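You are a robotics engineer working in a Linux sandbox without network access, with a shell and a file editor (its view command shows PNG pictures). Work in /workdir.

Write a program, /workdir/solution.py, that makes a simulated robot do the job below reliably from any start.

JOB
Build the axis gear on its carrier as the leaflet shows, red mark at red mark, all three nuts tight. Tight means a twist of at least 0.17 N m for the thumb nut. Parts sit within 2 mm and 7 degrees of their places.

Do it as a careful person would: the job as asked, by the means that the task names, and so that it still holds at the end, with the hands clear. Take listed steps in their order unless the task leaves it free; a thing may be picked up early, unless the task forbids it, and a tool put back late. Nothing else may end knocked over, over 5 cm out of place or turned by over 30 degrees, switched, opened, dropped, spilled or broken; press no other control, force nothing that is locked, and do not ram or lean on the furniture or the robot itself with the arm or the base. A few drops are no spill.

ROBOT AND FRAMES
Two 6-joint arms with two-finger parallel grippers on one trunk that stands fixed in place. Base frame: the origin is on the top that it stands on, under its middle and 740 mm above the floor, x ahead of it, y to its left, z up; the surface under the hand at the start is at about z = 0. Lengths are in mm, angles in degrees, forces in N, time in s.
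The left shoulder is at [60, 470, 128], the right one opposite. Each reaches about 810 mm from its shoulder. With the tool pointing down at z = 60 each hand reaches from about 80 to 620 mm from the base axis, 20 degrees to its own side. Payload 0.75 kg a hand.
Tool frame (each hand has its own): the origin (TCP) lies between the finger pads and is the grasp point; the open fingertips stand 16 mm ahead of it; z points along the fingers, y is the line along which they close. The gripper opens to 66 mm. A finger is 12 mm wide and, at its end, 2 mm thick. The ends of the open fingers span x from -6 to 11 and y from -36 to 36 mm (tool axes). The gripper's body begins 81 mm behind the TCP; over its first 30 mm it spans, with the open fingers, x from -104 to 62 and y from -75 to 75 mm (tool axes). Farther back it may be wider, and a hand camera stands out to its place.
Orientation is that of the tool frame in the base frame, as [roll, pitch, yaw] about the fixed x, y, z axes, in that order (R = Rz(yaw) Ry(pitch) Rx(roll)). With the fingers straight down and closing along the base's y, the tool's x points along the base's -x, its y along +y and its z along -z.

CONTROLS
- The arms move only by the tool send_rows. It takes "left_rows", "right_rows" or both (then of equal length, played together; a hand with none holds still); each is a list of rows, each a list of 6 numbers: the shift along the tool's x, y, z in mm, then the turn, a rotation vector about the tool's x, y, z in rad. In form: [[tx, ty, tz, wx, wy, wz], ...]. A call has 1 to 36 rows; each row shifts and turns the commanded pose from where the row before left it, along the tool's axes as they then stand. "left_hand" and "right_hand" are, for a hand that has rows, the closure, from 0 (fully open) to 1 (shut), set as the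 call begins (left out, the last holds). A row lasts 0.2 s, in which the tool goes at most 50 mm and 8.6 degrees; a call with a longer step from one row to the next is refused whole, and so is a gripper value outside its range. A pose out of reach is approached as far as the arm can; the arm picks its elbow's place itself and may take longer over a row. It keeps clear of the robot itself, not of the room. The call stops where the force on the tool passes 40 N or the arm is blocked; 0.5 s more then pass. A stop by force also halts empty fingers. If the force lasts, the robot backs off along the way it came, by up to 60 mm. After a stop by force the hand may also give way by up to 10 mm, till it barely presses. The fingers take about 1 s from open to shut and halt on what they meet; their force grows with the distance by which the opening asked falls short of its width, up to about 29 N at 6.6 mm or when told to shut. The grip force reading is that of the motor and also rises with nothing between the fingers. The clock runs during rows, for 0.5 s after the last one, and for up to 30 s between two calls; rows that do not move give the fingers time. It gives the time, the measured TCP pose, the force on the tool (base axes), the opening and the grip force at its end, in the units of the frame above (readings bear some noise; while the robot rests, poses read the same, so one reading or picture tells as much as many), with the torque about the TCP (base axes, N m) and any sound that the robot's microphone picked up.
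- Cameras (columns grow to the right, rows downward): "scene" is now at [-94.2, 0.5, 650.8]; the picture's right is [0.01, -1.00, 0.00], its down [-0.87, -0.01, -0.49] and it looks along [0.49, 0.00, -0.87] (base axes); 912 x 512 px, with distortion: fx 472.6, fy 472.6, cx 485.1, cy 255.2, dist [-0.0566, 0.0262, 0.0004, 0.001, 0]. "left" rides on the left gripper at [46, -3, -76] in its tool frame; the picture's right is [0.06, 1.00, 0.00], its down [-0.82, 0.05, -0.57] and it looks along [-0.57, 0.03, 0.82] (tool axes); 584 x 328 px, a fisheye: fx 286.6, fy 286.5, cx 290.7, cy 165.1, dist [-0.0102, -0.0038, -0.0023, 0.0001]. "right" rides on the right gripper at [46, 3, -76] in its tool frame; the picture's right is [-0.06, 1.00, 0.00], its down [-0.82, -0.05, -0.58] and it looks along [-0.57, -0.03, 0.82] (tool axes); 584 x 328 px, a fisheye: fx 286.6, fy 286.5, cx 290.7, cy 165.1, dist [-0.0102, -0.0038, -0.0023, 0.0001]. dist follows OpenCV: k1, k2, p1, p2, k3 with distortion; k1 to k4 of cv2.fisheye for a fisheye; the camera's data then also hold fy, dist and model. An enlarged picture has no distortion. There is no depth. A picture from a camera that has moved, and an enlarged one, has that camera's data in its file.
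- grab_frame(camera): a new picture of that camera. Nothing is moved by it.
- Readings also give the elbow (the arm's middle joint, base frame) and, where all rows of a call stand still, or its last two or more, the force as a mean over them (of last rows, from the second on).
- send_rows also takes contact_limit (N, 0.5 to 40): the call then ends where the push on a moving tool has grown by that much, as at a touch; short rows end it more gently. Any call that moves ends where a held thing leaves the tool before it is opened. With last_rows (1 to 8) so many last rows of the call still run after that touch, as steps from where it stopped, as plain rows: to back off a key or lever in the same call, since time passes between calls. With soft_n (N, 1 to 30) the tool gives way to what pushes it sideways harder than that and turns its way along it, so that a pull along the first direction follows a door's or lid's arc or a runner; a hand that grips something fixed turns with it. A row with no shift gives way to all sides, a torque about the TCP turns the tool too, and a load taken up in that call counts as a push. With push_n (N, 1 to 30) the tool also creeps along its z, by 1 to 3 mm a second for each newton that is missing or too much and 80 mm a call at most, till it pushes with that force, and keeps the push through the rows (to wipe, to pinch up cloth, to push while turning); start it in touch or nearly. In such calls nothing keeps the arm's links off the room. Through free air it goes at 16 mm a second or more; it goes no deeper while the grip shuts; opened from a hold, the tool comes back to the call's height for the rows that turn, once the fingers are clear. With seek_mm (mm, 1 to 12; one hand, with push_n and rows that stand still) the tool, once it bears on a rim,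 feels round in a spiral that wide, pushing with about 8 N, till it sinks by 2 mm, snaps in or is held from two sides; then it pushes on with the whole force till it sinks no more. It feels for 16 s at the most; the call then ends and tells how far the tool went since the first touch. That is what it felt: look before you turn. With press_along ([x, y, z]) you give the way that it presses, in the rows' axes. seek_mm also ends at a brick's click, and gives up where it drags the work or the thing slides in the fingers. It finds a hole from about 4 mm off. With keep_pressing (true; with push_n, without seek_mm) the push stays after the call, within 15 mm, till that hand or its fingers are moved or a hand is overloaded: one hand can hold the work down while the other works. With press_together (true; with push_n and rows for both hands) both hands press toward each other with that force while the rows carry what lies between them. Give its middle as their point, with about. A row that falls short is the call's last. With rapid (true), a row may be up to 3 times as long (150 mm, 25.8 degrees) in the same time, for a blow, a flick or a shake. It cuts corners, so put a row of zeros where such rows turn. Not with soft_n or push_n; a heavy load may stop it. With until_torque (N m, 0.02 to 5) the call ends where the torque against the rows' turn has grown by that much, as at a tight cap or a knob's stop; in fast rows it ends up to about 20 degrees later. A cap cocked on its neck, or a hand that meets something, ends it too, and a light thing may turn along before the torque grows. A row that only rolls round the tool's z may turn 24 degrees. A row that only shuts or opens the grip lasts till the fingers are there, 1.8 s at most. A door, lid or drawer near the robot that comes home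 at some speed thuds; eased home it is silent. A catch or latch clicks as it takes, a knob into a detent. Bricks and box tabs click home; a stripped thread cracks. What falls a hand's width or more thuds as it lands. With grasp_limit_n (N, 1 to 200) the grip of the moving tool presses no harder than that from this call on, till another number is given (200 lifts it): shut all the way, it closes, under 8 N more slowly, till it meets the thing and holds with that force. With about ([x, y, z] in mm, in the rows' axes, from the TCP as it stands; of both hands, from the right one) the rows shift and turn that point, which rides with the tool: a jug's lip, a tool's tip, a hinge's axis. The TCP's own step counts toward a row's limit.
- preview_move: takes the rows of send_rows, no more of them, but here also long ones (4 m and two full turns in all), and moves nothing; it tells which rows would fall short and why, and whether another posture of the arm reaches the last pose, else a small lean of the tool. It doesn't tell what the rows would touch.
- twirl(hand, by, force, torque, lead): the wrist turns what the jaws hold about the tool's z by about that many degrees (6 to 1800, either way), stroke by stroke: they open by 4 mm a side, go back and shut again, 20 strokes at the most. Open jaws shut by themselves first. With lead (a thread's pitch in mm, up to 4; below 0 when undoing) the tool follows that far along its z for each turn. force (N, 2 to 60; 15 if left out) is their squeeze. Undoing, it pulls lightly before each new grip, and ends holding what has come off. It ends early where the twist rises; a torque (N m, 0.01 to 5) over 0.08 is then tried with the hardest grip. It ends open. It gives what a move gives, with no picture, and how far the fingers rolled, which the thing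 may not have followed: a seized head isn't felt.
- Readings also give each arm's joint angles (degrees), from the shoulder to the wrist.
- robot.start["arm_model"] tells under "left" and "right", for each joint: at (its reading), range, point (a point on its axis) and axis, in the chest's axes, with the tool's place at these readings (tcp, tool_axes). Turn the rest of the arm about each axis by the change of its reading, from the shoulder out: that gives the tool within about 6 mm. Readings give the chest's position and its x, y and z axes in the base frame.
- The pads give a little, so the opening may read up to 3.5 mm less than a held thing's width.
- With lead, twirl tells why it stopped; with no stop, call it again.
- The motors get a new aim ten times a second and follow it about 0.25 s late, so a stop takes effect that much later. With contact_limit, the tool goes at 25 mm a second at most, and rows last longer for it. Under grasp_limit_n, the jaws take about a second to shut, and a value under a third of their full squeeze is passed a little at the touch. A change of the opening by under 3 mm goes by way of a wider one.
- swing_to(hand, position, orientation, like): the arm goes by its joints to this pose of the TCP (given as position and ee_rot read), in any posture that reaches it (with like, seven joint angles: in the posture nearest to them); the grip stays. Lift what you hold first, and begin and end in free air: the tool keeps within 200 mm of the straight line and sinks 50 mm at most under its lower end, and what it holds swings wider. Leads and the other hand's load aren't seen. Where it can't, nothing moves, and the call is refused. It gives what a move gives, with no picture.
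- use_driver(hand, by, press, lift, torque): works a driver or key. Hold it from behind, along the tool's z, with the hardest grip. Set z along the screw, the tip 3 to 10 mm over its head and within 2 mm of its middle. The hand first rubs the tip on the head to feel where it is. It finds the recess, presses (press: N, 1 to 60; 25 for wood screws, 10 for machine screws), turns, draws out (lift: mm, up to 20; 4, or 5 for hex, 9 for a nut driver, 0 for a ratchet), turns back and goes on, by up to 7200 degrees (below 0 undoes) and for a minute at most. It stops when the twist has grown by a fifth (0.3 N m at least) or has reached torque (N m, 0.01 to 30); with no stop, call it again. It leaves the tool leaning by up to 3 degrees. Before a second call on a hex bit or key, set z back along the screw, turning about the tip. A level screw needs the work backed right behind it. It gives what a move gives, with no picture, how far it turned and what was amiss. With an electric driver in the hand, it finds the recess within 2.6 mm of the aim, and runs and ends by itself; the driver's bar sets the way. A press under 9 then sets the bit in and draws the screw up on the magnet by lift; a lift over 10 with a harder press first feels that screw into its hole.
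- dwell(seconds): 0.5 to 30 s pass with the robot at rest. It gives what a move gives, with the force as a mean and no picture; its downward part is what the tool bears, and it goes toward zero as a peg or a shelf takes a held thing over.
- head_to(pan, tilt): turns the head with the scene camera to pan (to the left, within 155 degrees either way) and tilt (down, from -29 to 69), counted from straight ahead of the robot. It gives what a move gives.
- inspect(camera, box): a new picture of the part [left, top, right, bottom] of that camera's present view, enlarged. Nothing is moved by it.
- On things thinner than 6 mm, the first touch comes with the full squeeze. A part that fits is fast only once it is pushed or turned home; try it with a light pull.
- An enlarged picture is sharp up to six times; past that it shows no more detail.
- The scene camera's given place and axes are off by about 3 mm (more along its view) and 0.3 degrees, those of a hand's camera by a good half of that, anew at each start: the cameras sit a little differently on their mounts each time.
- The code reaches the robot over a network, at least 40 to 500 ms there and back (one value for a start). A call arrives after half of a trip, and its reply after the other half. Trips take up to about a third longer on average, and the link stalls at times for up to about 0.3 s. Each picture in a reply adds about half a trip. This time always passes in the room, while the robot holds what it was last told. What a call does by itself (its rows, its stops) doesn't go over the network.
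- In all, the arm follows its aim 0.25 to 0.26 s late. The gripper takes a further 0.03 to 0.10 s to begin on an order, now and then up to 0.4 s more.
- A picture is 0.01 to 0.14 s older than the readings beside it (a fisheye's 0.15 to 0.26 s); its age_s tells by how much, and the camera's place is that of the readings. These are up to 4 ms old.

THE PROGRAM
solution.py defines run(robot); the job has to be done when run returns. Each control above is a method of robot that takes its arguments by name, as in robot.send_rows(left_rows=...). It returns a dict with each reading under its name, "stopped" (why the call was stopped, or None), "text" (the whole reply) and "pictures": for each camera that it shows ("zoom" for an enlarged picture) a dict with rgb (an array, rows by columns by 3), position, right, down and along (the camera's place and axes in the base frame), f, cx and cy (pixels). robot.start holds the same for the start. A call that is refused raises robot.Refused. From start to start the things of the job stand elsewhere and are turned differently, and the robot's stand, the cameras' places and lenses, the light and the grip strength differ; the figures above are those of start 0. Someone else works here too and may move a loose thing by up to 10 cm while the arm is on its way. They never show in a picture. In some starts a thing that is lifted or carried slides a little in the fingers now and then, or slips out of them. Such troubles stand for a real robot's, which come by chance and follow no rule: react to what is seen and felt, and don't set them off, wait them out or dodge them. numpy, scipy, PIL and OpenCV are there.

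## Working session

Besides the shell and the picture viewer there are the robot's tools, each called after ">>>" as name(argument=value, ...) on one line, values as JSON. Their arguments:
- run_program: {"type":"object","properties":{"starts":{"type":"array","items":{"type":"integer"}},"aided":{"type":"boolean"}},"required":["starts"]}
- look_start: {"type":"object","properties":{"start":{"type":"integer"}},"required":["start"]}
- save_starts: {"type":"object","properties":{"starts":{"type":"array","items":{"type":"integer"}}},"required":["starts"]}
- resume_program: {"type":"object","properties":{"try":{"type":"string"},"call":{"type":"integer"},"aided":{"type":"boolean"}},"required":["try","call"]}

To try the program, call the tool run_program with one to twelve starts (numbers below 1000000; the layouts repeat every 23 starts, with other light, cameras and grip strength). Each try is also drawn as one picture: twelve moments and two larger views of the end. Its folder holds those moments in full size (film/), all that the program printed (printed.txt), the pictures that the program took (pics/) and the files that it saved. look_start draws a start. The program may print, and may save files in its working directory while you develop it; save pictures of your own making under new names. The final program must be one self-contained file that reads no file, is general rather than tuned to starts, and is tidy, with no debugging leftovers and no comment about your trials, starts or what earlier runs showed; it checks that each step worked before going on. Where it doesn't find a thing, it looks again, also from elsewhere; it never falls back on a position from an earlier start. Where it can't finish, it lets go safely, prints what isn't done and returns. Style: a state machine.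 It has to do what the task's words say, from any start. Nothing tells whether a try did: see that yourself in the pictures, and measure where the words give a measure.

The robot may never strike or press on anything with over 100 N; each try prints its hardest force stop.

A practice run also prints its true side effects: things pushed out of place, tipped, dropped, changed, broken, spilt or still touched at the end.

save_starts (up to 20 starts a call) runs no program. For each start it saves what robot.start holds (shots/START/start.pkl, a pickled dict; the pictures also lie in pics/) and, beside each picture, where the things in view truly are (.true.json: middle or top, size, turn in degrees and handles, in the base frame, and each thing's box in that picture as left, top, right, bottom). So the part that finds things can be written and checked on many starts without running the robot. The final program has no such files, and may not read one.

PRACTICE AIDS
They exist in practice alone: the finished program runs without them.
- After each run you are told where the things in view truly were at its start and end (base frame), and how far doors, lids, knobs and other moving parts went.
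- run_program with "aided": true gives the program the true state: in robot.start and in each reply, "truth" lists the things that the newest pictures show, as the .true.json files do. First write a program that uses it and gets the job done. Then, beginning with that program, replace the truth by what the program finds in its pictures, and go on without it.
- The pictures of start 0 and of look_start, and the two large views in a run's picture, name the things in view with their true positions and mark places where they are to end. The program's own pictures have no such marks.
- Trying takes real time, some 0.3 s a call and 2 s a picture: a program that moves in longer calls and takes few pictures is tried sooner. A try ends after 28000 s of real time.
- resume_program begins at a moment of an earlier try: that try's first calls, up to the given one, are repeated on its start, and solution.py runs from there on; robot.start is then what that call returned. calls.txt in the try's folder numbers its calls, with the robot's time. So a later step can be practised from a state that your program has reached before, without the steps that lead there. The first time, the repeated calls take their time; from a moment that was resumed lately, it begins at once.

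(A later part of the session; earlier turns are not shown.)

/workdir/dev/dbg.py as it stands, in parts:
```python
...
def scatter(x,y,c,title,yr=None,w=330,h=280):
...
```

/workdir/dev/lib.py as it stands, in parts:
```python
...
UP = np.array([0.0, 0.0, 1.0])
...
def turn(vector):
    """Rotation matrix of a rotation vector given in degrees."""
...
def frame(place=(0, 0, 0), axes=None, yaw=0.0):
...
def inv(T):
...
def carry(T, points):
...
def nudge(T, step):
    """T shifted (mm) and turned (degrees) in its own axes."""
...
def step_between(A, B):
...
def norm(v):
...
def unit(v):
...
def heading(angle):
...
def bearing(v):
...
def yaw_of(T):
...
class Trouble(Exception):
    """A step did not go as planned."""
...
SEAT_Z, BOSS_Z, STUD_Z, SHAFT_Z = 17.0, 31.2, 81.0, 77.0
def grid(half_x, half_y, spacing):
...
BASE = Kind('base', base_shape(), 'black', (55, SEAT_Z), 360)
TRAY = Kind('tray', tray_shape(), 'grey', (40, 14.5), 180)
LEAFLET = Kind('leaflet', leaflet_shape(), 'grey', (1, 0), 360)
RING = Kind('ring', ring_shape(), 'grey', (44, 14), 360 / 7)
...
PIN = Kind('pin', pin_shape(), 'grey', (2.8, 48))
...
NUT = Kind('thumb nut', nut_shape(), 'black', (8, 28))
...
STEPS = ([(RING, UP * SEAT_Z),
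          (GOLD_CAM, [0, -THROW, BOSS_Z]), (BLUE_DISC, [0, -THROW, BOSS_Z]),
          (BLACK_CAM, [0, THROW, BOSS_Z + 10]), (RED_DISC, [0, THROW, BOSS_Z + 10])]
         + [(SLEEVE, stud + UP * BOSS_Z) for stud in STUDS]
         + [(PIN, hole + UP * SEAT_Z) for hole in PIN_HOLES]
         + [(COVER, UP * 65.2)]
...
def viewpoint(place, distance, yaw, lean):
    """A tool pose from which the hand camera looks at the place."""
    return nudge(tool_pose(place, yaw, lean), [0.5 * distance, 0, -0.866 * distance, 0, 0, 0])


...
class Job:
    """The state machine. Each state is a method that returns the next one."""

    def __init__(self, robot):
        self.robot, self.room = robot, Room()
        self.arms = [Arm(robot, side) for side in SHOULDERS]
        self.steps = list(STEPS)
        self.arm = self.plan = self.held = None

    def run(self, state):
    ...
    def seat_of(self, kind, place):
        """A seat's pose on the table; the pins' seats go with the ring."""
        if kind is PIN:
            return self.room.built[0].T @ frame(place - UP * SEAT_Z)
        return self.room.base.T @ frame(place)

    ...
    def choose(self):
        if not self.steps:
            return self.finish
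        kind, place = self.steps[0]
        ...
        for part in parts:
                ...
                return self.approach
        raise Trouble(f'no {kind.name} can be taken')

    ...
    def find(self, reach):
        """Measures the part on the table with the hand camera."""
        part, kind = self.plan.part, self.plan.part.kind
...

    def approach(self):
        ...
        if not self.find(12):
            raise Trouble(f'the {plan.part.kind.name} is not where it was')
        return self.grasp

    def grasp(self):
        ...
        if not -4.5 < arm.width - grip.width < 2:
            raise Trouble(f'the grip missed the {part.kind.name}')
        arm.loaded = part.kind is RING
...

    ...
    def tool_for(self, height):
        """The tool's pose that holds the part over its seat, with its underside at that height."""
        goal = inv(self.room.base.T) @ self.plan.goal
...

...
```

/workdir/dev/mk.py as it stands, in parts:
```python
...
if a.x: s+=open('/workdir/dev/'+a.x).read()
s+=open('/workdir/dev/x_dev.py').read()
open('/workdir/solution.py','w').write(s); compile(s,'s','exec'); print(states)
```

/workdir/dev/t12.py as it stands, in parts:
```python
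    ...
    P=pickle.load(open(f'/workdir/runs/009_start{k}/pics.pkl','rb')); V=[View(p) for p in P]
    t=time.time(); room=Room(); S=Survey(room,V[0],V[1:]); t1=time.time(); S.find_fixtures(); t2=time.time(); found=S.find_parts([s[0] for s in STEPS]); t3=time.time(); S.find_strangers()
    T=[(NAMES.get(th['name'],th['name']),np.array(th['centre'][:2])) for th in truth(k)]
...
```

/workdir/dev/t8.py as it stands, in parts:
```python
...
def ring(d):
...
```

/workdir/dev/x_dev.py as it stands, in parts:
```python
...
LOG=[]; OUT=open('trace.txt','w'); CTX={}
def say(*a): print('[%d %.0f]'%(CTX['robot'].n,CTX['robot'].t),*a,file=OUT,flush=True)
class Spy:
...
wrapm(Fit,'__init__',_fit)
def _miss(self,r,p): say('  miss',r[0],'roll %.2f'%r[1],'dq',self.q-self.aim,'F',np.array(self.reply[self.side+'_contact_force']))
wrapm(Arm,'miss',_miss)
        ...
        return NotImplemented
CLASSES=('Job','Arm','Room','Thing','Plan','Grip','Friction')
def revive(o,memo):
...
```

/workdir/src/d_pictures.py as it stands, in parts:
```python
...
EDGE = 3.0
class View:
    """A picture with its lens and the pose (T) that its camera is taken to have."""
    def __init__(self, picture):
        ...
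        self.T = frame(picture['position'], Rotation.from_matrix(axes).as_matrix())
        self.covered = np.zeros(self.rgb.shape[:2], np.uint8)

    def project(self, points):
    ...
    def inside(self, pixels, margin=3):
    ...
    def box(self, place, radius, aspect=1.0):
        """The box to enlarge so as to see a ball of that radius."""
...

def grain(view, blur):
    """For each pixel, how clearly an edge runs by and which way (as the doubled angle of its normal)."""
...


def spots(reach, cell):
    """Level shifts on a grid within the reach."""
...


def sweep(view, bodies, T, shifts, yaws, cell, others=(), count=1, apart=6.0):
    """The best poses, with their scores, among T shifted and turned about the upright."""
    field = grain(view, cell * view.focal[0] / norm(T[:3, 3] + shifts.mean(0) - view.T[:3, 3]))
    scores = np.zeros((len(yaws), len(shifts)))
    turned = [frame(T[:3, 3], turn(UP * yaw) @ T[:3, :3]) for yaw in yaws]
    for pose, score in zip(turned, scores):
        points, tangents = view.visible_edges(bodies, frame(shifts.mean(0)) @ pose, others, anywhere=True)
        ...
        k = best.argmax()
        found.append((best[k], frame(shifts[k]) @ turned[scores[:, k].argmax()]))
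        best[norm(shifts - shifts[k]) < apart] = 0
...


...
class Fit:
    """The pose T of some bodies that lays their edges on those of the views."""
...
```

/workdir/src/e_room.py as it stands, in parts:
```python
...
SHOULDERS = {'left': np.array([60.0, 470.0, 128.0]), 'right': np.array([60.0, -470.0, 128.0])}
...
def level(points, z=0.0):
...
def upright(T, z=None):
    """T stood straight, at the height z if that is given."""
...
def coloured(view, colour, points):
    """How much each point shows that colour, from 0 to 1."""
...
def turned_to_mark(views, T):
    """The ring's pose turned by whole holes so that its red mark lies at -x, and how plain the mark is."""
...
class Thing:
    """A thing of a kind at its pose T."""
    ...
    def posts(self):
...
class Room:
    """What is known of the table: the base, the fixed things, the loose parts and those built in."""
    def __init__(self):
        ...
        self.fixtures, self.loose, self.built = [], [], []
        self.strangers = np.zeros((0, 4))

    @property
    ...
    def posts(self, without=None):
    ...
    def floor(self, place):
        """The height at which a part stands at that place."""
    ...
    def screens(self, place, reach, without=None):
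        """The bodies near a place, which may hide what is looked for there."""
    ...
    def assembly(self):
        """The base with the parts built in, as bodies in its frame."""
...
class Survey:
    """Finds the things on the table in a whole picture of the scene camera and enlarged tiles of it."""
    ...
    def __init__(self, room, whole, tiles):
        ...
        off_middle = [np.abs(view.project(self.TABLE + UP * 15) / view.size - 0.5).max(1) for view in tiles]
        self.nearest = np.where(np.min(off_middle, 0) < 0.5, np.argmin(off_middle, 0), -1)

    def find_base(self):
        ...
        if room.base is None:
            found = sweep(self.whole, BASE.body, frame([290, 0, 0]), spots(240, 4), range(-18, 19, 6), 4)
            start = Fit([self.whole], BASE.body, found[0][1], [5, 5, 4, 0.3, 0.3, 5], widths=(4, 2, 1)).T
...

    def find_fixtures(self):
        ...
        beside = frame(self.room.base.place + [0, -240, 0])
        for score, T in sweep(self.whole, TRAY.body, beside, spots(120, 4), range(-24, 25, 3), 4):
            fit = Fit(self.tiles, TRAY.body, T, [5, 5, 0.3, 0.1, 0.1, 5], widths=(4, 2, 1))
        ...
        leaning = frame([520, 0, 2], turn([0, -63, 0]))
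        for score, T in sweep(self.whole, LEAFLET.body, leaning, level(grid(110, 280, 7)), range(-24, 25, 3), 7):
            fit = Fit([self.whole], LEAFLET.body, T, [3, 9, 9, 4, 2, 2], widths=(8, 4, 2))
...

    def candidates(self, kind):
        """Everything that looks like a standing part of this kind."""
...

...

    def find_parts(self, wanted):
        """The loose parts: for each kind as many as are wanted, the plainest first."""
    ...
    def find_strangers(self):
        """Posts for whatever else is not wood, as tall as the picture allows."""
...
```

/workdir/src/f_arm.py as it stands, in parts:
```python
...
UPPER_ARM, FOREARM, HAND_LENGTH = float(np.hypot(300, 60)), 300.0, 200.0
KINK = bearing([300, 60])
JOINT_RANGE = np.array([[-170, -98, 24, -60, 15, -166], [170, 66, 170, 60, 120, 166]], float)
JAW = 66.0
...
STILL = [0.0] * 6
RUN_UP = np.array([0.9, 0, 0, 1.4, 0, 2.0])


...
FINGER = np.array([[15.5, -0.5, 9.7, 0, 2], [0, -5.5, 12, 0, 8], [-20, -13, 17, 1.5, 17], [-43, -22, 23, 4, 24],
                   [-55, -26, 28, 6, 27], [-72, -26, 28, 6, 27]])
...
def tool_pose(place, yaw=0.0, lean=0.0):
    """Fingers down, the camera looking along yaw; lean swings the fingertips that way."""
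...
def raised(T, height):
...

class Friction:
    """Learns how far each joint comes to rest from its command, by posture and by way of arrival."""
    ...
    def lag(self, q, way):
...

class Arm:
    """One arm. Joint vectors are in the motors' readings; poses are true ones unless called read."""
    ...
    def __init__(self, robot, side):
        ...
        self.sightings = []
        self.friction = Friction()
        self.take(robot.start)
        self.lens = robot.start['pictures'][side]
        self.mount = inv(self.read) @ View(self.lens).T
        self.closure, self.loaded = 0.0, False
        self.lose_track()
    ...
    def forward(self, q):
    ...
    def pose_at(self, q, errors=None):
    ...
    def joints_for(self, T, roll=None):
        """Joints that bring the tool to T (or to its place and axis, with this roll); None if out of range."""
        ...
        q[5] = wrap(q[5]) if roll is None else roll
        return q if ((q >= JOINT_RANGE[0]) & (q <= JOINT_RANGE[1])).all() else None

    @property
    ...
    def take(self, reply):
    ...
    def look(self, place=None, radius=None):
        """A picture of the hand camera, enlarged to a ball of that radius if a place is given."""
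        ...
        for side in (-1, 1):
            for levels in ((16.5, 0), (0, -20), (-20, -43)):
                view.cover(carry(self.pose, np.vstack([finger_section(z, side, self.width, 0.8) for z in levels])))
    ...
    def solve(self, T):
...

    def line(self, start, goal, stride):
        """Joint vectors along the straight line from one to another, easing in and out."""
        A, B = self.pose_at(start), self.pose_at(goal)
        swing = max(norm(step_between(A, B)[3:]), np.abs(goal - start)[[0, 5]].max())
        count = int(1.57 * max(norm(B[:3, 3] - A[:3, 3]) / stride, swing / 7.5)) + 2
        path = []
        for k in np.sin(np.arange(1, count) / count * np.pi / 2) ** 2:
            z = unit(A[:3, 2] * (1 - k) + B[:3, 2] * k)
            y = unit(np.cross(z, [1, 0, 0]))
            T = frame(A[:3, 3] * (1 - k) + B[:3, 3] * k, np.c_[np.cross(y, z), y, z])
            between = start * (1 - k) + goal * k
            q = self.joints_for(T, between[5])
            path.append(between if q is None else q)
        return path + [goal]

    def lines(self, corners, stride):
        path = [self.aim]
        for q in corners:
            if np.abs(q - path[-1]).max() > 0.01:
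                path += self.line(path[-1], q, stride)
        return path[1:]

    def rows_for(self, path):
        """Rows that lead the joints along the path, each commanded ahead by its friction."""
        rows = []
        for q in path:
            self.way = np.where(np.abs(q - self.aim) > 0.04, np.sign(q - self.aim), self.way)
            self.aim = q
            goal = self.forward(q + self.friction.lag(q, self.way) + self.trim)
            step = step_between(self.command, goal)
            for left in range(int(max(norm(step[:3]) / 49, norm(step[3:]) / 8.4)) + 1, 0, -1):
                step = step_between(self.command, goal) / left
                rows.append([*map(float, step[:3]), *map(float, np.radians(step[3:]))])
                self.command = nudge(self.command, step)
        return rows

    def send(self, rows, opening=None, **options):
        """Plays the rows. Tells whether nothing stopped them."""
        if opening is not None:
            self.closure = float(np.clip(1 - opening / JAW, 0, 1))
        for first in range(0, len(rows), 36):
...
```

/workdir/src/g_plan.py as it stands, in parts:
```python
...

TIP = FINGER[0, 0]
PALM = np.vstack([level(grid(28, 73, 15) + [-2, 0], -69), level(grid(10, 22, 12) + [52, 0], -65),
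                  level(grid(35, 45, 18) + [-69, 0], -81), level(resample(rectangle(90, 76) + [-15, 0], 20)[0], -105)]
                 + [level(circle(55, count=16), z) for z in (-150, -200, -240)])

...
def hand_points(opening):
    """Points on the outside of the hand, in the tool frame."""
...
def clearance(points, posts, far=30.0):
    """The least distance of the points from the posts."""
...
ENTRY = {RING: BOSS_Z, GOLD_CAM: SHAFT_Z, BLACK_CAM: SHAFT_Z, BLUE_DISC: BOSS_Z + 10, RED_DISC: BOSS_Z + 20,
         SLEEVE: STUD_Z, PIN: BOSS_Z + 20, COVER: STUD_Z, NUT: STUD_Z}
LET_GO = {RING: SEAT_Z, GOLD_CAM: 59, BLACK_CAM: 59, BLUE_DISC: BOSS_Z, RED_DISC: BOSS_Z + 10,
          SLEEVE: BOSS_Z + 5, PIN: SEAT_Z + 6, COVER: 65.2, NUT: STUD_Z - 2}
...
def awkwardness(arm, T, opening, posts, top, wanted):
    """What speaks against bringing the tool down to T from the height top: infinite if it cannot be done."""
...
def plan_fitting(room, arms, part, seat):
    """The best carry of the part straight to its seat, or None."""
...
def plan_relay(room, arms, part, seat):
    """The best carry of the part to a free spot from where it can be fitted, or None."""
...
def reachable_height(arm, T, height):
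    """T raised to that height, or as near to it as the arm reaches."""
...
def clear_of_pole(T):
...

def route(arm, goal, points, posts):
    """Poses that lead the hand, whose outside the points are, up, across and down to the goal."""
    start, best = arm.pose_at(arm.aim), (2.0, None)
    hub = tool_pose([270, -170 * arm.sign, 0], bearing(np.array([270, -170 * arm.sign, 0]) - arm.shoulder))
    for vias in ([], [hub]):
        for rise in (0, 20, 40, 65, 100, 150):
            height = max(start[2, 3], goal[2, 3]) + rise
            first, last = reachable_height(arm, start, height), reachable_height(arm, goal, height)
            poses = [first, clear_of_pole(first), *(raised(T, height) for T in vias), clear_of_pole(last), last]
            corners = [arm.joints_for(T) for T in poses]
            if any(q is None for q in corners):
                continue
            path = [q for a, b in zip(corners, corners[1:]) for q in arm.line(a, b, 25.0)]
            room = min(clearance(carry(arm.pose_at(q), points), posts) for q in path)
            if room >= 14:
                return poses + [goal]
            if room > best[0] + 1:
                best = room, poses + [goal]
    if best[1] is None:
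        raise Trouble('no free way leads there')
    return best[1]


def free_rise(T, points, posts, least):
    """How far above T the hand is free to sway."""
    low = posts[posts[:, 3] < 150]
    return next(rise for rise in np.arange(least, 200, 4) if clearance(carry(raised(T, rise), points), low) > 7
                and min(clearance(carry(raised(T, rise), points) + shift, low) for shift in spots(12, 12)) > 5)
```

```bash
cd /workdir; python - <<'E'
import re
p='src/d_pictures.py'; s=open(p).read()
s=s.replace('''def sweep(view, bodies, T, shifts, yaws, cell, others=(), count=1, apart=6.0):
    """The best poses, with their scores, among T shifted and turned about the upright."""
    field = grain(view, cell * view.focal[0] / norm(T[:3, 3] + shifts.mean(0) - view.T[:3, 3]))
    scores = np.zeros((len(yaws), len(shifts)))
    turned = [frame(T[:3, 3], turn(UP * yaw) @ T[:3, :3]) for yaw in yaws]
    for pose, score in zip(turned, scores):''','''def spun(T, yaws):
    """T turned about the upright by each of the yaws."""
    return [frame(T[:3, 3], turn(UP * yaw) @ T[:3, :3]) for yaw in yaws]


def sweep(view, bodies, poses, shifts, cell, others=(), count=1, apart=6.0):
    """The best of the poses, each tried at all the shifts, with their scores."""
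    field = view.grain(cell * view.focal[0] / norm(poses[0][:3, 3] + shifts.mean(0) - view.T[:3, 3]))
    scores = np.zeros((len(poses), len(shifts)))
    for pose, score in zip(poses, scores):''').replace("frame(shifts[k]) @ turned[scores","frame(shifts[k]) @ poses[scores")
a=s.index("def grain("); b=s.index("def spots(")
s=s[:a].rstrip('\n')+'''

    def grain(self, blur):
        """For each pixel, how clearly an edge runs by and which way (as the doubled angle of its normal)."""
        sigma = round(max(0.7, 0.4 * blur) * 3) / 3
        if sigma not in self.grains:
            smooth = cv2.GaussianBlur(self.tone, (0, 0), sigma)
            gx, gy = (cv2.Sobel(smooth, cv2.CV_32F, *order) * (max(1.0, sigma) / 8) for order in ((1, 0), (0, 1)))
            xx, yy, xy = (cv2.transform(v, np.ones((1, 3))) for v in (gx * gx, gy * gy, gx * gy))
            field = np.dstack([xx - yy, 2 * xy]) / (xx + yy + EDGE ** 2)[..., None]
            self.grains[sigma] = cv2.GaussianBlur(field, (0, 0), sigma)
        return self.grains[sigma]


'''+s[b:]
s=s.replace('''        self.covered = np.zeros(self.rgb.shape[:2], np.uint8)
''','''        self.covered, self.grains = np.zeros(self.rgb.shape[:2], np.uint8), {}
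''')
open(p,'w').write(s)

p='src/e_room.py'; s=open(p).read()
s=s.replace("sweep(self.whole, BASE.body, frame([290, 0, 0]), spots(240, 4), range(-18, 19, 6), 4)","sweep(self.whole, BASE.body, spun(frame([290, 0, 0]), range(-18, 19, 6)), spots(240, 4), 4)")
s=s.replace("sweep(self.whole, TRAY.body, beside, spots(120, 4), range(-24, 25, 3), 4)","sweep(self.whole, TRAY.body, spun(beside, range(-24, 25, 3)), spots(120, 4), 4)")
s=s.replace("sweep(self.whole, LEAFLET.body, leaning, level(grid(110, 280, 7)), range(-24, 25, 3), 7)","sweep(self.whole, LEAFLET.body, spun(leaning, range(-24, 25, 3)), level(grid(110, 280, 7)), 7)")
a=s.index("    def candidates"); b=s.index("    def find_parts")
s=s[:a]+'''    def find_sides(self):
        """How far the table reaches to either side; a wall may stand there."""
        rows = np.array([[[x, y, 0.0] for y in range(0, 1000, 5)] for x in range(300, 601, 30)])
        for side, sign in (('left', 1), ('right', -1)):
            wood = coloured(self.whole, 'wood', rows * [1, sign, 1]) > 0.5
            stretch = cv2.erode(wood.astype(np.uint8), np.ones((1, 7), np.uint8))
            self.room.sides[side] = np.median((stretch * rows[..., 1]).max(1)) + 15

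    def candidates(self, kind):
        """Everything that looks like a standing part of this kind."""
        found = []
        cell = 3 if kind.radius > 30 else 1.5
        yaws = np.arange(0, kind.period, min(30.0, 200 / kind.radius)) if kind.period else [0]
        for view, places in zip(self.tiles, self.shares):
            places = places[::1 if cell < 2 else 3]
            places = places[coloured(view, kind.colour, places + kind.face[0]) > 0.5]
            places = places[coloured(view, kind.colour, places[:, None] + kind.face[::2]).mean(1) > 0.55]
            if len(places):
                for score, T in sweep(view, kind.body, spun(frame(), yaws), places, cell, count=8, apart=kind.radius * 1.5):
                    if score > 0.2:
                        found += self.closer(view, kind, upright(T, self.room.floor(T[:3, 3])), yaws)
        return found

    def closer(self, view, kind, T, yaws):
        near = sweep(view, kind.body, spun(T, [0] if kind.radius > 30 else yaws), spots(6, 1), 1)
        if not near or near[0][0] < 0.3:
            return []
        views = [tile for tile in self.tiles if tile.inside(tile.project(carry(T, kind.face))).any()]
        fit = Fit(views, kind.body, near[0][1], [3, 3, 0.3, 0.1, 0.1, 8 if kind.period else 0.01], widths=(1.5, 0.7))
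        T = upright(fit.T, T[2, 3])
        score = max((score for tile in views for score, _ in sweep(tile, kind.body, [T], spots(0, 1), 1)), default=0)
        face = np.max([coloured(tile, kind.colour, carry(T, kind.face)) for tile in views], 0)
        if score < 0.45 or face.mean() < 0.5:
            return []
        return [Thing(kind, turned_to_mark(views, T)[0] if kind is RING else T, score)]

'''+s[b:]
s=s.replace('''        self.nearest = np.where(np.min(off_middle, 0) < 0.5, np.argmin(off_middle, 0), -1)
''','''        free = (np.min(off_middle, 0) < 0.5) & (norm(self.TABLE - room.base.place) > 80)
        self.shares = [self.TABLE[free & (np.argmin(off_middle, 0) == k)] for k in range(len(tiles))]
''')
s=s.replace('''        self.strangers = np.zeros((0, 4))
''','''        self.strangers, self.sides = np.zeros((0, 4)), {}
''')
open(p,'w').write(s)

p='src/f_arm.py'; s=open(p).read()
a=s.index("class Friction"); b=s.index("class Arm:")
s=s[:a]+'''def lag(q, way):
    """How far the command must lie beyond joints q that arrive briskly from the given side."""
    reach = UPPER_ARM * np.sin(np.radians(q[1] + KINK)) + FOREARM * np.sin(np.radians(q[1] + q[2]))
    return SAG @ [1, reach / 500, q[3] / 30] + DRAG * way


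def play(orders, **options):
    """Plays the rows of one arm or of both together. Tells whether nothing stopped them."""
    length = max(map(len, orders.values()))
    for first in range(0, length, 36):
        for arm, rows in orders.items():
            options[arm.side + '_rows'] = (rows + [STILL] * length)[first:min(first + 36, length)]
            options[arm.side + '_hand'] = arm.closure
        reply = arm.robot.send_rows(**options)
        for arm in orders:
            arm.take(reply)
        if reply['stopped'] or 'out of reach' in reply['text']:
            for arm in orders:
                arm.lose_track()
            return False
    return True


'''+s[b:]
s=s.replace("RUN_UP = np.array([0.9, 0, 0, 1.4, 0, 2.0])\n",'''RUN_UP = np.array([0.85, 1.0, 1.0, -1.3, 1.2, 1.6])
SAG = np.array([[0, 0, 0], [0.03, -0.9, 0], [-0.75, 0.35, 0], [0, 0, 0.2], [0.2, -0.4, 0], [0, 0, 0]])
DRAG = np.array([0.16, 0.35, 0.48, 0.15, 0.2, 0.24])
''')
s=s.replace("        self.friction = Friction()\n","")
s=s.replace("self.closure, self.loaded = 0.0, False","self.closure, self.wall = 0.0, np.inf")
s=s.replace('''        return q if ((q >= JOINT_RANGE[0]) & (q <= JOINT_RANGE[1])).all() else None
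''','''        return q if self.allows(q) else None

    def allows(self, q):
        """Whether the joints are in range and the elbow keeps off the wall at this arm's side."""
        elbow = abs(self.shoulder[1]) - UPPER_ARM * np.sin(np.radians(q[1] + KINK)) * np.sin(np.radians(q[0]))
        return elbow < self.wall - 55 and ((q >= JOINT_RANGE[0]) & (q <= JOINT_RANGE[1])).all()
''')
s=s.replace("for levels in ((16.5, 0), (0, -20), (-20, -43)):","for levels in ((16.5, 0), (0, -20), (-20, -43), (-43, -55, -62)):")
s=s[:s.index("    def line(self")]+'''    def line(self, start, goal, stride):
        """Joint vectors along the straight line from one to another, with a shorter first and last step."""
        A, B = self.pose_at(start), self.pose_at(goal)
        swing = max(norm(step_between(A, B)[3:]), np.abs(goal - start)[[0, 5]].max())
        steps = max(norm(B[:3, 3] - A[:3, 3]) / stride, swing / min(stride / 2.5, 18))
        shares = np.r_[0.5, np.ones(int(steps)), 0.5] if steps > 0.6 else np.ones(1)
        path = []
        for k in np.cumsum(shares)[:-1] / shares.sum():
            z = unit(A[:3, 2] * (1 - k) + B[:3, 2] * k)
            y = unit(np.cross(z, [1, 0, 0]))
            T = frame(A[:3, 3] * (1 - k) + B[:3, 3] * k, np.c_[np.cross(y, z), y, z])
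            between = start * (1 - k) + goal * k
            q = self.joints_for(T, between[5])
            path.append(between if q is None else q)
        return path + [goal]

    def path(self, poses, stride):
        """Joint vectors through the poses in straight lines, with a pause at each corner."""
        path = [self.aim]
        for q in map(self.solve, poses):
            if np.abs(q - path[-1]).max() > 0.01:
                path += path[1:][-1:] + self.line(path[-1], q, stride)
        return path[1:] or path

    def swoop(self, goal, rise, stride, beyond=0.0):
        """A path from rise above the goal down through it, on which each joint always arrives from the same side."""
        heights = np.linspace(rise, -beyond, max(3, int((rise + beyond) / stride) + 1) + 1)
        down, bottom = np.array([self.solve(raised(goal, height)) for height in heights]), self.solve(goal)
        idle = np.abs(bottom - down[0]) < 0.6
        down[:, idle] = bottom[idle]
        here = self.pose_at(self.aim)
        short = goal[2, 3] + rise - here[2, 3]
        up = self.path([raised(here, short)], 25.0) if short > 3 else []
        return up + [down[0] - idle * RUN_UP * k for k in (1, 1, 0.67, 0.33)] + list(down)

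    def rows(self, path):
        """Rows that lead the joints along the path, each commanded ahead by its lag."""
        rows = []
        for q in path:
            self.way = np.where(np.abs(q - self.aim) > 0.04, np.sign(q - self.aim), self.way)
            self.aim = q
            goal = self.forward(q + lag(q, self.way) + self.trim)
            step = step_between(self.command, goal)
            for left in range(int(max(norm(step[:3]) / 120, norm(step[3:]) / 24)) + 1, 0, -1):
                step = step_between(self.command, goal) / left
                rows.append([*map(float, step[:3]), *map(float, np.radians(step[3:]))])
                self.command = nudge(self.command, step)
        return rows

    def open_to(self, opening):
        """Sets the opening that the next call begins with."""
        self.closure = float(np.clip(1 - opening / JAW, 0, 1))

    def follow(self, path, also=None):
        """Goes along the path, while the other arm may go along its own."""
        orders = {arm: arm.rows(way) for arm, way in {self: path, **(also or {})}.items()}
        long = any(norm(np.array(row[:3])) > 49 or norm(np.array(row[3:])) > 0.147 for rows in orders.values() for row in rows)
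        return play(orders, rapid=bool(long))

    def go(self, path, also=None):
        if not self.follow(path, also):
            raise Trouble(f'the {self.side} arm was stopped: {self.reply["stopped"]}')

    def grip(self, opening):
        self.open_to(opening)
        play({self: [STILL]})

    def lose_track(self):
        """Takes the command to be where the arm stands, after a call that left it unknown."""
        self.command, self.aim, self.way, self.on_track = self.read, self.q, np.zeros(6), False
        self.forget(2.0)

    def regain_track(self):
        """Makes the command known again by naming a pose outright. The hand must be in free air."""
        T = self.forward(self.aim + lag(self.aim, self.way))
        angles = Rotation.from_matrix(T[:3, :3]).as_euler('xyz', degrees=True)
        self.take(self.robot.swing_to(hand=self.side, position=T[:3, 3].tolist(), orientation=angles.tolist(),
                                      like=np.insert(self.aim, 2, 0).tolist()))
        self.command, self.on_track = T, True

    def miss(self, point):
        """How far a point of the tool has come to rest from its aim."""
        return carry(self.pose, point) - carry(self.pose_at(self.aim), point)

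    def forget(self, doubt):
        """Drops the trim, which holds for one place only; doubt is how far the next miss counts against its scatter."""
        self.trim, self.doubt = np.zeros(6), doubt

    def mend(self):
        """Takes what the joints fell short of their aim into the next command."""
        gain = self.doubt / (self.doubt + 1)
        self.trim, self.doubt = self.trim + gain * (self.aim - self.q), gain + 0.15
'''
open(p,'w').write(s)

p='src/g_plan.py'; s=open(p).read()
a=s.index("def route(")
s=s[:a]+'''def route(arm, goal, points, posts):
    """Poses that lead the hand, whose outside the points are, up, across and down to the goal."""
    start, best = arm.pose_at(arm.aim), (2.0, None)
    hub = tool_pose([290, -170 * arm.sign, 0], 50 * arm.sign)
    floors = [max(T[2, 3], T[2, 3] + CRUISE - carry(T, points)[:, 2].min()) for T in (start, goal)]
    rises = sorted(((a, b) for a in (0, 25, 50, 90, 140) for b in (0, 25, 50, 90, 140)), key=sum)
    for vias in ([], [hub]):
        for rise in rises:
            first, last = (reachable_height(arm, T, floor + more) for T, floor, more in zip((start, goal), floors, rise))
            poses = [first, clear_of_pole(first), *(raised(T, max(floors) + max(rise)) for T in vias), clear_of_pole(last), last]
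            corners = [arm.joints_for(T) for T in poses]
            if any(q is None for q in corners):
                continue
            room = 14.0
            for q in (q for a, b in zip(corners, corners[1:]) for q in arm.line(a, b, 25.0)):
                room = min(room, clearance(carry(arm.pose_at(q), points), posts, 14.0) * arm.allows(q))
                if room < best[0] + 1:
                    break
            else:
                best = room, poses + [goal]
                if room >= 13:
                    return best[1]
    if best[1] is None:
        raise Trouble('no free way leads there')
    return best[1]


def free_rise(T, points, posts, least):
    """How far above T the hand is free to sway."""
    low = posts[posts[:, 3] < 150]
    return next(rise for rise in np.arange(least, 300, 4) if clearance(carry(raised(T, rise), points), low, 9.0) > 8)
'''
s=s.replace("TIP = FINGER[0, 0]\n","TIP = FINGER[0, 0]\nPAD = np.array([4.5, 0, TIP - 5])\nCRUISE = 64.0\n")
open(p,'w').write(s)
E
cat > src/h_job.py <<'E'
# ---------------------------------------------------------------- the job

def viewpoint(place, distance, yaw, lean):
    """A tool pose from which the hand camera looks at the place."""
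    return nudge(tool_pose(place, yaw, lean), [0.5 * distance, 0, -0.866 * distance, 0, 0, 0])


def parking(arm):
    return tool_pose(arm.shoulder + heading(5 * arm.sign) * 300 + UP * 85, 5 * arm.sign)


class Job:
    """The state machine. Each state is a method that returns the next one."""

    def __init__(self, robot):
        self.robot, self.room = robot, Room()
        self.arms = [Arm(robot, side) for side in SHOULDERS]
        self.steps = list(STEPS)
        self.arm = self.plan = self.held = self.seen = None
        self.troubles = 0

    def run(self, state):
        while state:
            try:
                state = state()
            except (Trouble, self.robot.Refused) as trouble:
                print('trouble:', trouble)
                self.troubles += 1
                state = self.recover if self.troubles < 4 else None

    # moving

    def outside(self):
        """Points on the hand at work and on what it holds."""
        points = hand_points(round(max(self.arm.width, JAW * (1 - self.arm.closure)) + 2))
        if self.held is None:
            return points
        part = self.plan.part.kind.shape.points
        return np.vstack([points, carry(self.held, part[::len(part) // 150 + 1])])

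    def way_to(self, goal):
        """A path for the arm at work to the goal."""
        arm = self.arm
        poses = route(arm, goal, self.outside(), self.room.posts(None if self.held is None else self.plan.part))
        if not arm.on_track:
            arm.go(arm.path(poses[:1], 25.0))
            arm.regain_track()
        heavy = self.held is not None and self.plan.part.kind is RING
        arm.forget(20.0 if heavy else 2.0)
        return arm.path(poses, 70.0 if self.held is None else 35.0 if heavy else 50.0)

    def take_over(self, arm):
        """Hands the work to an arm. Gives the path on which the other one leaves, if it must."""
        leaving = {self.arm: self.way_to(parking(self.arm))} if self.arm not in (None, arm) else {}
        self.arm = arm
        return leaving

    def park(self):
        for arm, path in self.take_over(None).items():
            arm.go(path)

    def settle(self, goal, rise, point, tolerance, tries):
        """Comes down on the goal, and again till the tool's point stops within the tolerance of it."""
        arm = self.arm
        for _ in range(tries):
            arm.go(arm.swoop(goal, rise, max(8.0, rise / 5)))
            shift = arm.miss(point)
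            arm.mend()
            if norm(shift) < tolerance:
                break

    # measuring

    def seat_of(self, kind, place):
        """A seat's pose on the table; the pins' seats go with the ring."""
        if kind is PIN:
            return self.room.built[0].T @ frame(place - UP * SEAT_Z)
        return self.room.base.T @ frame(place)

    def grasp_pose(self):
        return self.plan.part.T @ self.plan.taking @ self.plan.grip.T

    def find(self, reach):
        """Measures the part on the table with the hand camera."""
        part, kind = self.plan.part, self.plan.part.kind
        view = self.arm.look(part.middle, max(kind.radius, kind.height / 2) + reach + 4)
        others = self.room.screens(part.place, 60, part)
        poses = spun(part.T, range(-8, 9, 4) if kind.period else [0])
        for _, start in sweep(view, kind.body, poses, spots(reach, 0.8), 0.8, others):
            fit = Fit([view], kind.body, start, [3, 3, 1.5, 0.2, 0.2, 6 if kind.period else 0.01], others, (1.5, 0.7, 0.3))
            if fit.share > 0.4:
                part.T = upright(fit.T)
                return True
        return False

    def measure_assembly(self, view, others):
        fit = Fit([view], self.room.assembly(), self.seen, [2, 2, 1.5, 0.4, 0.4, 1], others, (2, 1, 0.5, 0.25))
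        self.seen = fit.T

    def study(self):
        """Measures the held part and the assembly in one picture."""
        arm, kind = self.arm, self.plan.part.kind
        T = arm.pose @ self.held
        view = arm.look(T[:3, 3] + UP * kind.height / 4, max(kind.radius + 12, 52))
        others = [(shape, self.seen @ pose) for shape, pose in self.room.assembly()]
        spread, widths = [2, 2, 1, 3, 3, 4 if kind.period else 0.01], (2, 1, 0.5, 0.25, 0.15)
        fits = [Fit([view], kind.body, T, spread, others, widths)]
        if fits[0].share < 0.5:
            pivot = arm.pose @ frame(PAD)
            poses = [nudge(pivot, [0, 0, 0, roll, pitch, 0]) @ inv(pivot) @ T for pitch in range(-12, 13, 3)
                     for roll in (range(-6, 7, 2) if kind is RING else [0])]
            shifts = spots(7, 1)[:, :2] @ arm.pose[:3, [0, 2]].T
            fits += [Fit([view], kind.body, start, spread, others, widths) for _, start in sweep(view, kind.body, poses, shifts, 1)]
        fit = max(fits, key=lambda fit: fit.share)
        if fit.share < 0.3:
            raise Trouble(f'the {kind.name} is not seen in the hand')
        self.held = inv(arm.pose) @ fit.T
        self.measure_assembly(view, [(kind.shape, fit.T)])

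    def tool_for(self, height):
        """The tool's pose that holds the part over its seat, with its underside at that height."""
        goal = inv(self.room.base.T) @ self.plan.goal
        goal[2, 3] = height
        T = self.seen @ goal
        if not self.plan.part.kind.period:
            T = T @ frame(yaw=yaw_of(self.plan.grip.T @ self.held))
        return T @ inv(self.held)

    # states

    def begin(self):
        for arm in self.arms:
            arm.regain_track()
        left, right = self.arms
        left.go(left.path([parking(left)], 70.0), {right: right.path([parking(right)], 70.0)})
        self.robot.head_to(pan=0, tilt=62)
        return self.survey

    def survey(self):
        self.park()
        whole = View(self.robot.grab_frame(camera='scene')['pictures']['scene'])
        boxes = [whole.box(place, 0.17 * norm(place - whole.T[:3, 3]), 1.78) for place in Survey.TILES]
        tiles = [View(self.robot.inspect(camera='scene', box=box)['pictures']['zoom']) for box in boxes]
        survey = Survey(self.room, whole, tiles)
        survey.find_sides()
        survey.find_fixtures()
        survey.find_parts([kind for kind, _ in self.steps])
        survey.find_strangers()
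        for arm in self.arms:
            arm.wall = self.room.sides[arm.side]
        return self.calibrate

    def calibrate(self):
        """Shows the base to each hand camera from several sides, to learn where the hand truly is."""
        base = self.room.base
        for arm in [arm for arm in self.arms[::-1] if not arm.sightings]:
            out = bearing(base.place - arm.shoulder)
            for swing, lean in ((-65, 20), (-5, 5), (10, 28), (40, 10), (80, 25)):
                T = viewpoint(base.place + UP * 30, 135, out + swing * arm.sign, lean)
                if awkwardness(arm, T, JAW, self.room.posts(), 0, 30) < 12:
                    leaving = self.take_over(arm)
                    arm.go(self.way_to(T), leaving)
                    view = arm.look(base.place + UP * 30, 125)
                    reach = 8 if arm.sightings else 36
                    for _, start in sweep(view, BASE.body, spun(base.T, range(-6, 7, 3)), spots(reach, 2.5), 2.5):
                        fit = Fit([view], BASE.body, start, [9, 9, 9, 5, 5, 5], widths=(4, 3, 2, 1, 0.5, 0.25))
                        if fit.share > 0.4:
                            arm.calibrate(view, fit.T, base.T)
        return self.choose

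    def choose(self):
        if not self.steps:
            return self.finish
        kind, place = self.steps[0]
        seat = self.seat_of(kind, place)
        parts = [thing for thing in self.room.loose if thing.kind is kind]
        for part in sorted(parts, key=lambda thing: norm(thing.place - seat[:3, 3])):
            plans = [plan_fitting(self.room, self.arms, part, seat)]
            if plans[0] is None or plans[0].cost > 14:
                plans.append(plan_relay(self.room, self.arms, part, seat))
            self.plan = min(filter(None, plans), key=lambda plan: plan.cost, default=None)
            if self.plan:
                return self.approach
        raise Trouble(f'no {kind.name} can be taken')

    def approach(self):
        plan = self.plan
        leaving = self.take_over(plan.arm)
        self.arm.open_to(plan.grip.opening)
        rise = free_rise(self.grasp_pose(), hand_points(plan.grip.opening), self.room.posts(), plan.grip.depth + 16)
        self.arm.go(self.way_to(raised(self.grasp_pose(), rise)), leaving)
        if not self.find(10):
            raise Trouble(f'the {plan.part.kind.name} is not where it was')
        return self.grasp

    def grasp(self):
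        arm, plan = self.arm, self.plan
        grip, part = plan.grip, plan.part
        rise = free_rise(self.grasp_pose(), hand_points(grip.opening), self.room.posts(), grip.depth + 10)
        self.settle(self.grasp_pose(), rise, PAD, 2.0, 3)
        self.held = inv(arm.pose) @ part.T @ plan.taking
        self.held[1, 3] = inv(grip.T)[1, 3]
        arm.grip(0)
        if not -4.5 < arm.width - grip.width < 2:
            self.held = None
            raise Trouble(f'the grip missed the {part.kind.name}')
        return self.set_down if plan.relay else self.bring

    def lift_to(self, goal):
        arm = self.arm
        off = [arm.solve(raised(arm.pose_at(arm.aim), height)) for height in (4, 12)]
        start, arm.aim = arm.aim, off[-1]
        path = self.way_to(goal)
        arm.aim = start
        arm.go(off + path)

    def bring(self):
        self.seen = self.room.base.T
        goal = self.tool_for(ENTRY[self.plan.part.kind])
        self.rise = free_rise(goal, self.outside(), self.room.posts(self.plan.part), 20)
        self.lift_to(raised(goal, self.rise))
        self.study()
        return self.insert

    def insert(self):
        arm, kind = self.arm, self.plan.part.kind
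        for attempt in range(9):
            if attempt % 3 == 0:
                self.settle(self.tool_for(ENTRY[kind] + 4), self.rise - 4, self.held[:3, 3], 1.5, 3)
                self.study()
            arm.go(arm.swoop(self.tool_for(ENTRY[kind]), self.rise, 7.0, beyond=5))
            if arm.miss(self.held[:3, 3])[2] < 2.5:
                return self.tighten if kind is NUT else self.lower
        raise Trouble(f'the {kind.name} does not go in')

    def lower(self):
        arm, kind = self.arm, self.plan.part.kind
        arm.go(arm.path([self.tool_for(LET_GO[kind] - 1)], 6.0))
        arm.miss(self.held[:3, 3])
        return self.release

    def release(self):
        arm, plan = self.arm, self.plan
        arm.grip(plan.grip.width + 7)
        self.held = None
        here = arm.pose_at(arm.aim)
        arm.forget(2.0)
        arm.go(arm.path([reachable_height(arm, here, 125)], 22.0))
        return self.check

    def check(self):
        arm, room, part = self.arm, self.room, self.plan.part
        kind = part.kind
        view = arm.look(carry(self.plan.goal, UP * kind.height), max(kind.radius + 12, 52))
        seat = inv(room.base.T) @ self.plan.goal
        self.measure_assembly(view, [(kind.shape, self.seen @ seat)])
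        fit = Fit([view], kind.body, self.seen @ seat, [1, 1, 2, 1, 1, 4 if kind.period else 0.01],
                  [(shape, self.seen @ pose) for shape, pose in room.assembly()], widths=(2, 1, 0.5, 0.25))
        part.T = room.base.T @ inv(self.seen) @ fit.T
        print(kind.name, 'off by', step_between(self.plan.goal, part.T).round(1), round(fit.share, 2))
        part.T = upright(part.T, self.plan.goal[2, 3])
        room.loose.remove(part)
        room.built.append(part)
        self.steps.pop(0)
        self.troubles = 0
        return self.choose

    def set_down(self):
        arm, plan = self.arm, self.plan
        goal = plan.goal @ inv(self.held)
        rise = free_rise(goal, self.outside(), self.room.posts(plan.part), 20)
        self.lift_to(raised(goal, rise))
        arm.go(arm.path([raised(goal, 6), raised(goal, -1)], 12.0))
        arm.grip(plan.grip.opening)
        plan.part.T, self.held = plan.goal, None
        arm.go(arm.path([raised(goal, plan.grip.depth + 15)], 15.0))
        return self.choose

    def tighten(self):
        arm = self.arm
        for _ in range(3):
            arm.take(self.robot.twirl(hand=arm.side, by=1800, force=15, torque=0.25, lead=1.25))
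            arm.lose_track()
            print(arm.pose[:3, 3])
            if 'twist' in arm.reply['text']:
                break
        return self.release

    def recover(self):
        if self.held is not None:
            return None
        self.arm.grip(self.plan.grip.opening)
        return self.survey

    def finish(self):
        self.park()
E
python - <<'E'
p='/workdir/dev/x_dev.py'; s=open(p).read()
s=s.replace("def _miss(self,r,p): say('  miss',r[0],'roll %.2f'%r[1],","def _miss(self,r,p): say('  miss',r,")
s=s.replace("CLASSES=('Job','Arm','Room','Thing','Plan','Grip','Friction')","CLASSES=('Job','Arm','Room','Thing','Plan','Grip')")
s=s.replace("def say(*a): print(","_print=print\ndef print(*a):\n    say('PRINT',*a)\n    if str(a[0]).startswith(('trouble','calls','Trace','not')) or len(str(a[0]))>200: _print(*a)\ndef say(*a): _print(")
open(p,'w').write(s)
E
cd dev; python mk.py; sed -i 's/S.find_fixtures(); t2/S.find_sides(); print(room.sides,room.base.place); S.find_fixtures(); t2/' t12.py;  (python t12.py 1 5 > /tmp/o1 2>&1 &  python t12.py 7 6 > /tmp/o2 2>&1; wait); cat /tmp/o1 /tmp/o2 | sed 's/np.float64//g' | cut -c1-230; python t16.py
```

```text
['approach', 'begin', 'bring', 'calibrate', 'check', 'choose', 'finish', 'grasp', 'insert', 'lower', 'recover', 'release', 'set_down', 'survey', 'tighten']
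{'left': (910.0), 'right': (575.0)} [311.04  72.68   0.  ]
1 19 times 5 2 13 min 0.63 nuts [(0.81), (0.78), (0.63)] bad [] rej [] [(0.77, array([ 290., -162.,    0.]), 0), ((0.57), array([531., 117.,   8.]), 62)]
{'left': (850.0), 'right': (630.0)} [302.99  17.15   0.  ]
5 19 times 4 2 13 min 0.61 nuts [(0.8), (0.79), (0.66)] bad [] rej [('black cam', (0.46)), ('pin', (0.46))] [(0.84, array([ 279., -210.,    0.]), 0), ((0.57), array([526.,  27.,   9.]), 62)]
{'left': (985.0), 'right': (580.0)} [255.99  67.03   0.  ]
7 19 times 5 2 15 min 0.55 nuts [(0.81), (0.81), (0.8)] bad [] rej [('pin', (0.45)), ('pin', (0.49)), ('pin', (0.48)), ('pin', (0.47)), ('pin', (0.45)), ('pin', (0.46))] [(0.73, array([ 235., -168.,    0.]), 0), ((0.71), array([48
{'left': (750.0), 'right': (730.0)} [305.71 -82.01   0.  ]
6 19 times 4 2 15 min 0.66 nuts [(0.78), (0.78), (0.76)] bad [] rej [('pin', (0.45))] [(0.82, array([ 285., -317.,    0.]), 0), ((0.48), array([498., -50.,   7.]), 62)]Traceback (most recent call last):
  File "/workdir/dev/t16.py", line 7, in <module>
    s,T=sweep(v,RING.body,T,spots(10,1),[0],1)[0]; T=Fit([v],RING.body,T,[3,3,3,.5,.5,5]).T
        ~~~~~^^^^^^^^^^^^^^^^^^^^^^^^^^^^^^^^^
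  File "/workdir/dev/lib.py", line 463, in sweep
    field = view.grain(cell * view.focal[0] / norm(poses[0][:3, 3] + shifts.mean(0) - view.T[:3, 3]))
                       ~~~~~^~~~~~~~~~~~~~~
TypeError: can't multiply sequence by non-int of type 'numpy.float64'
```

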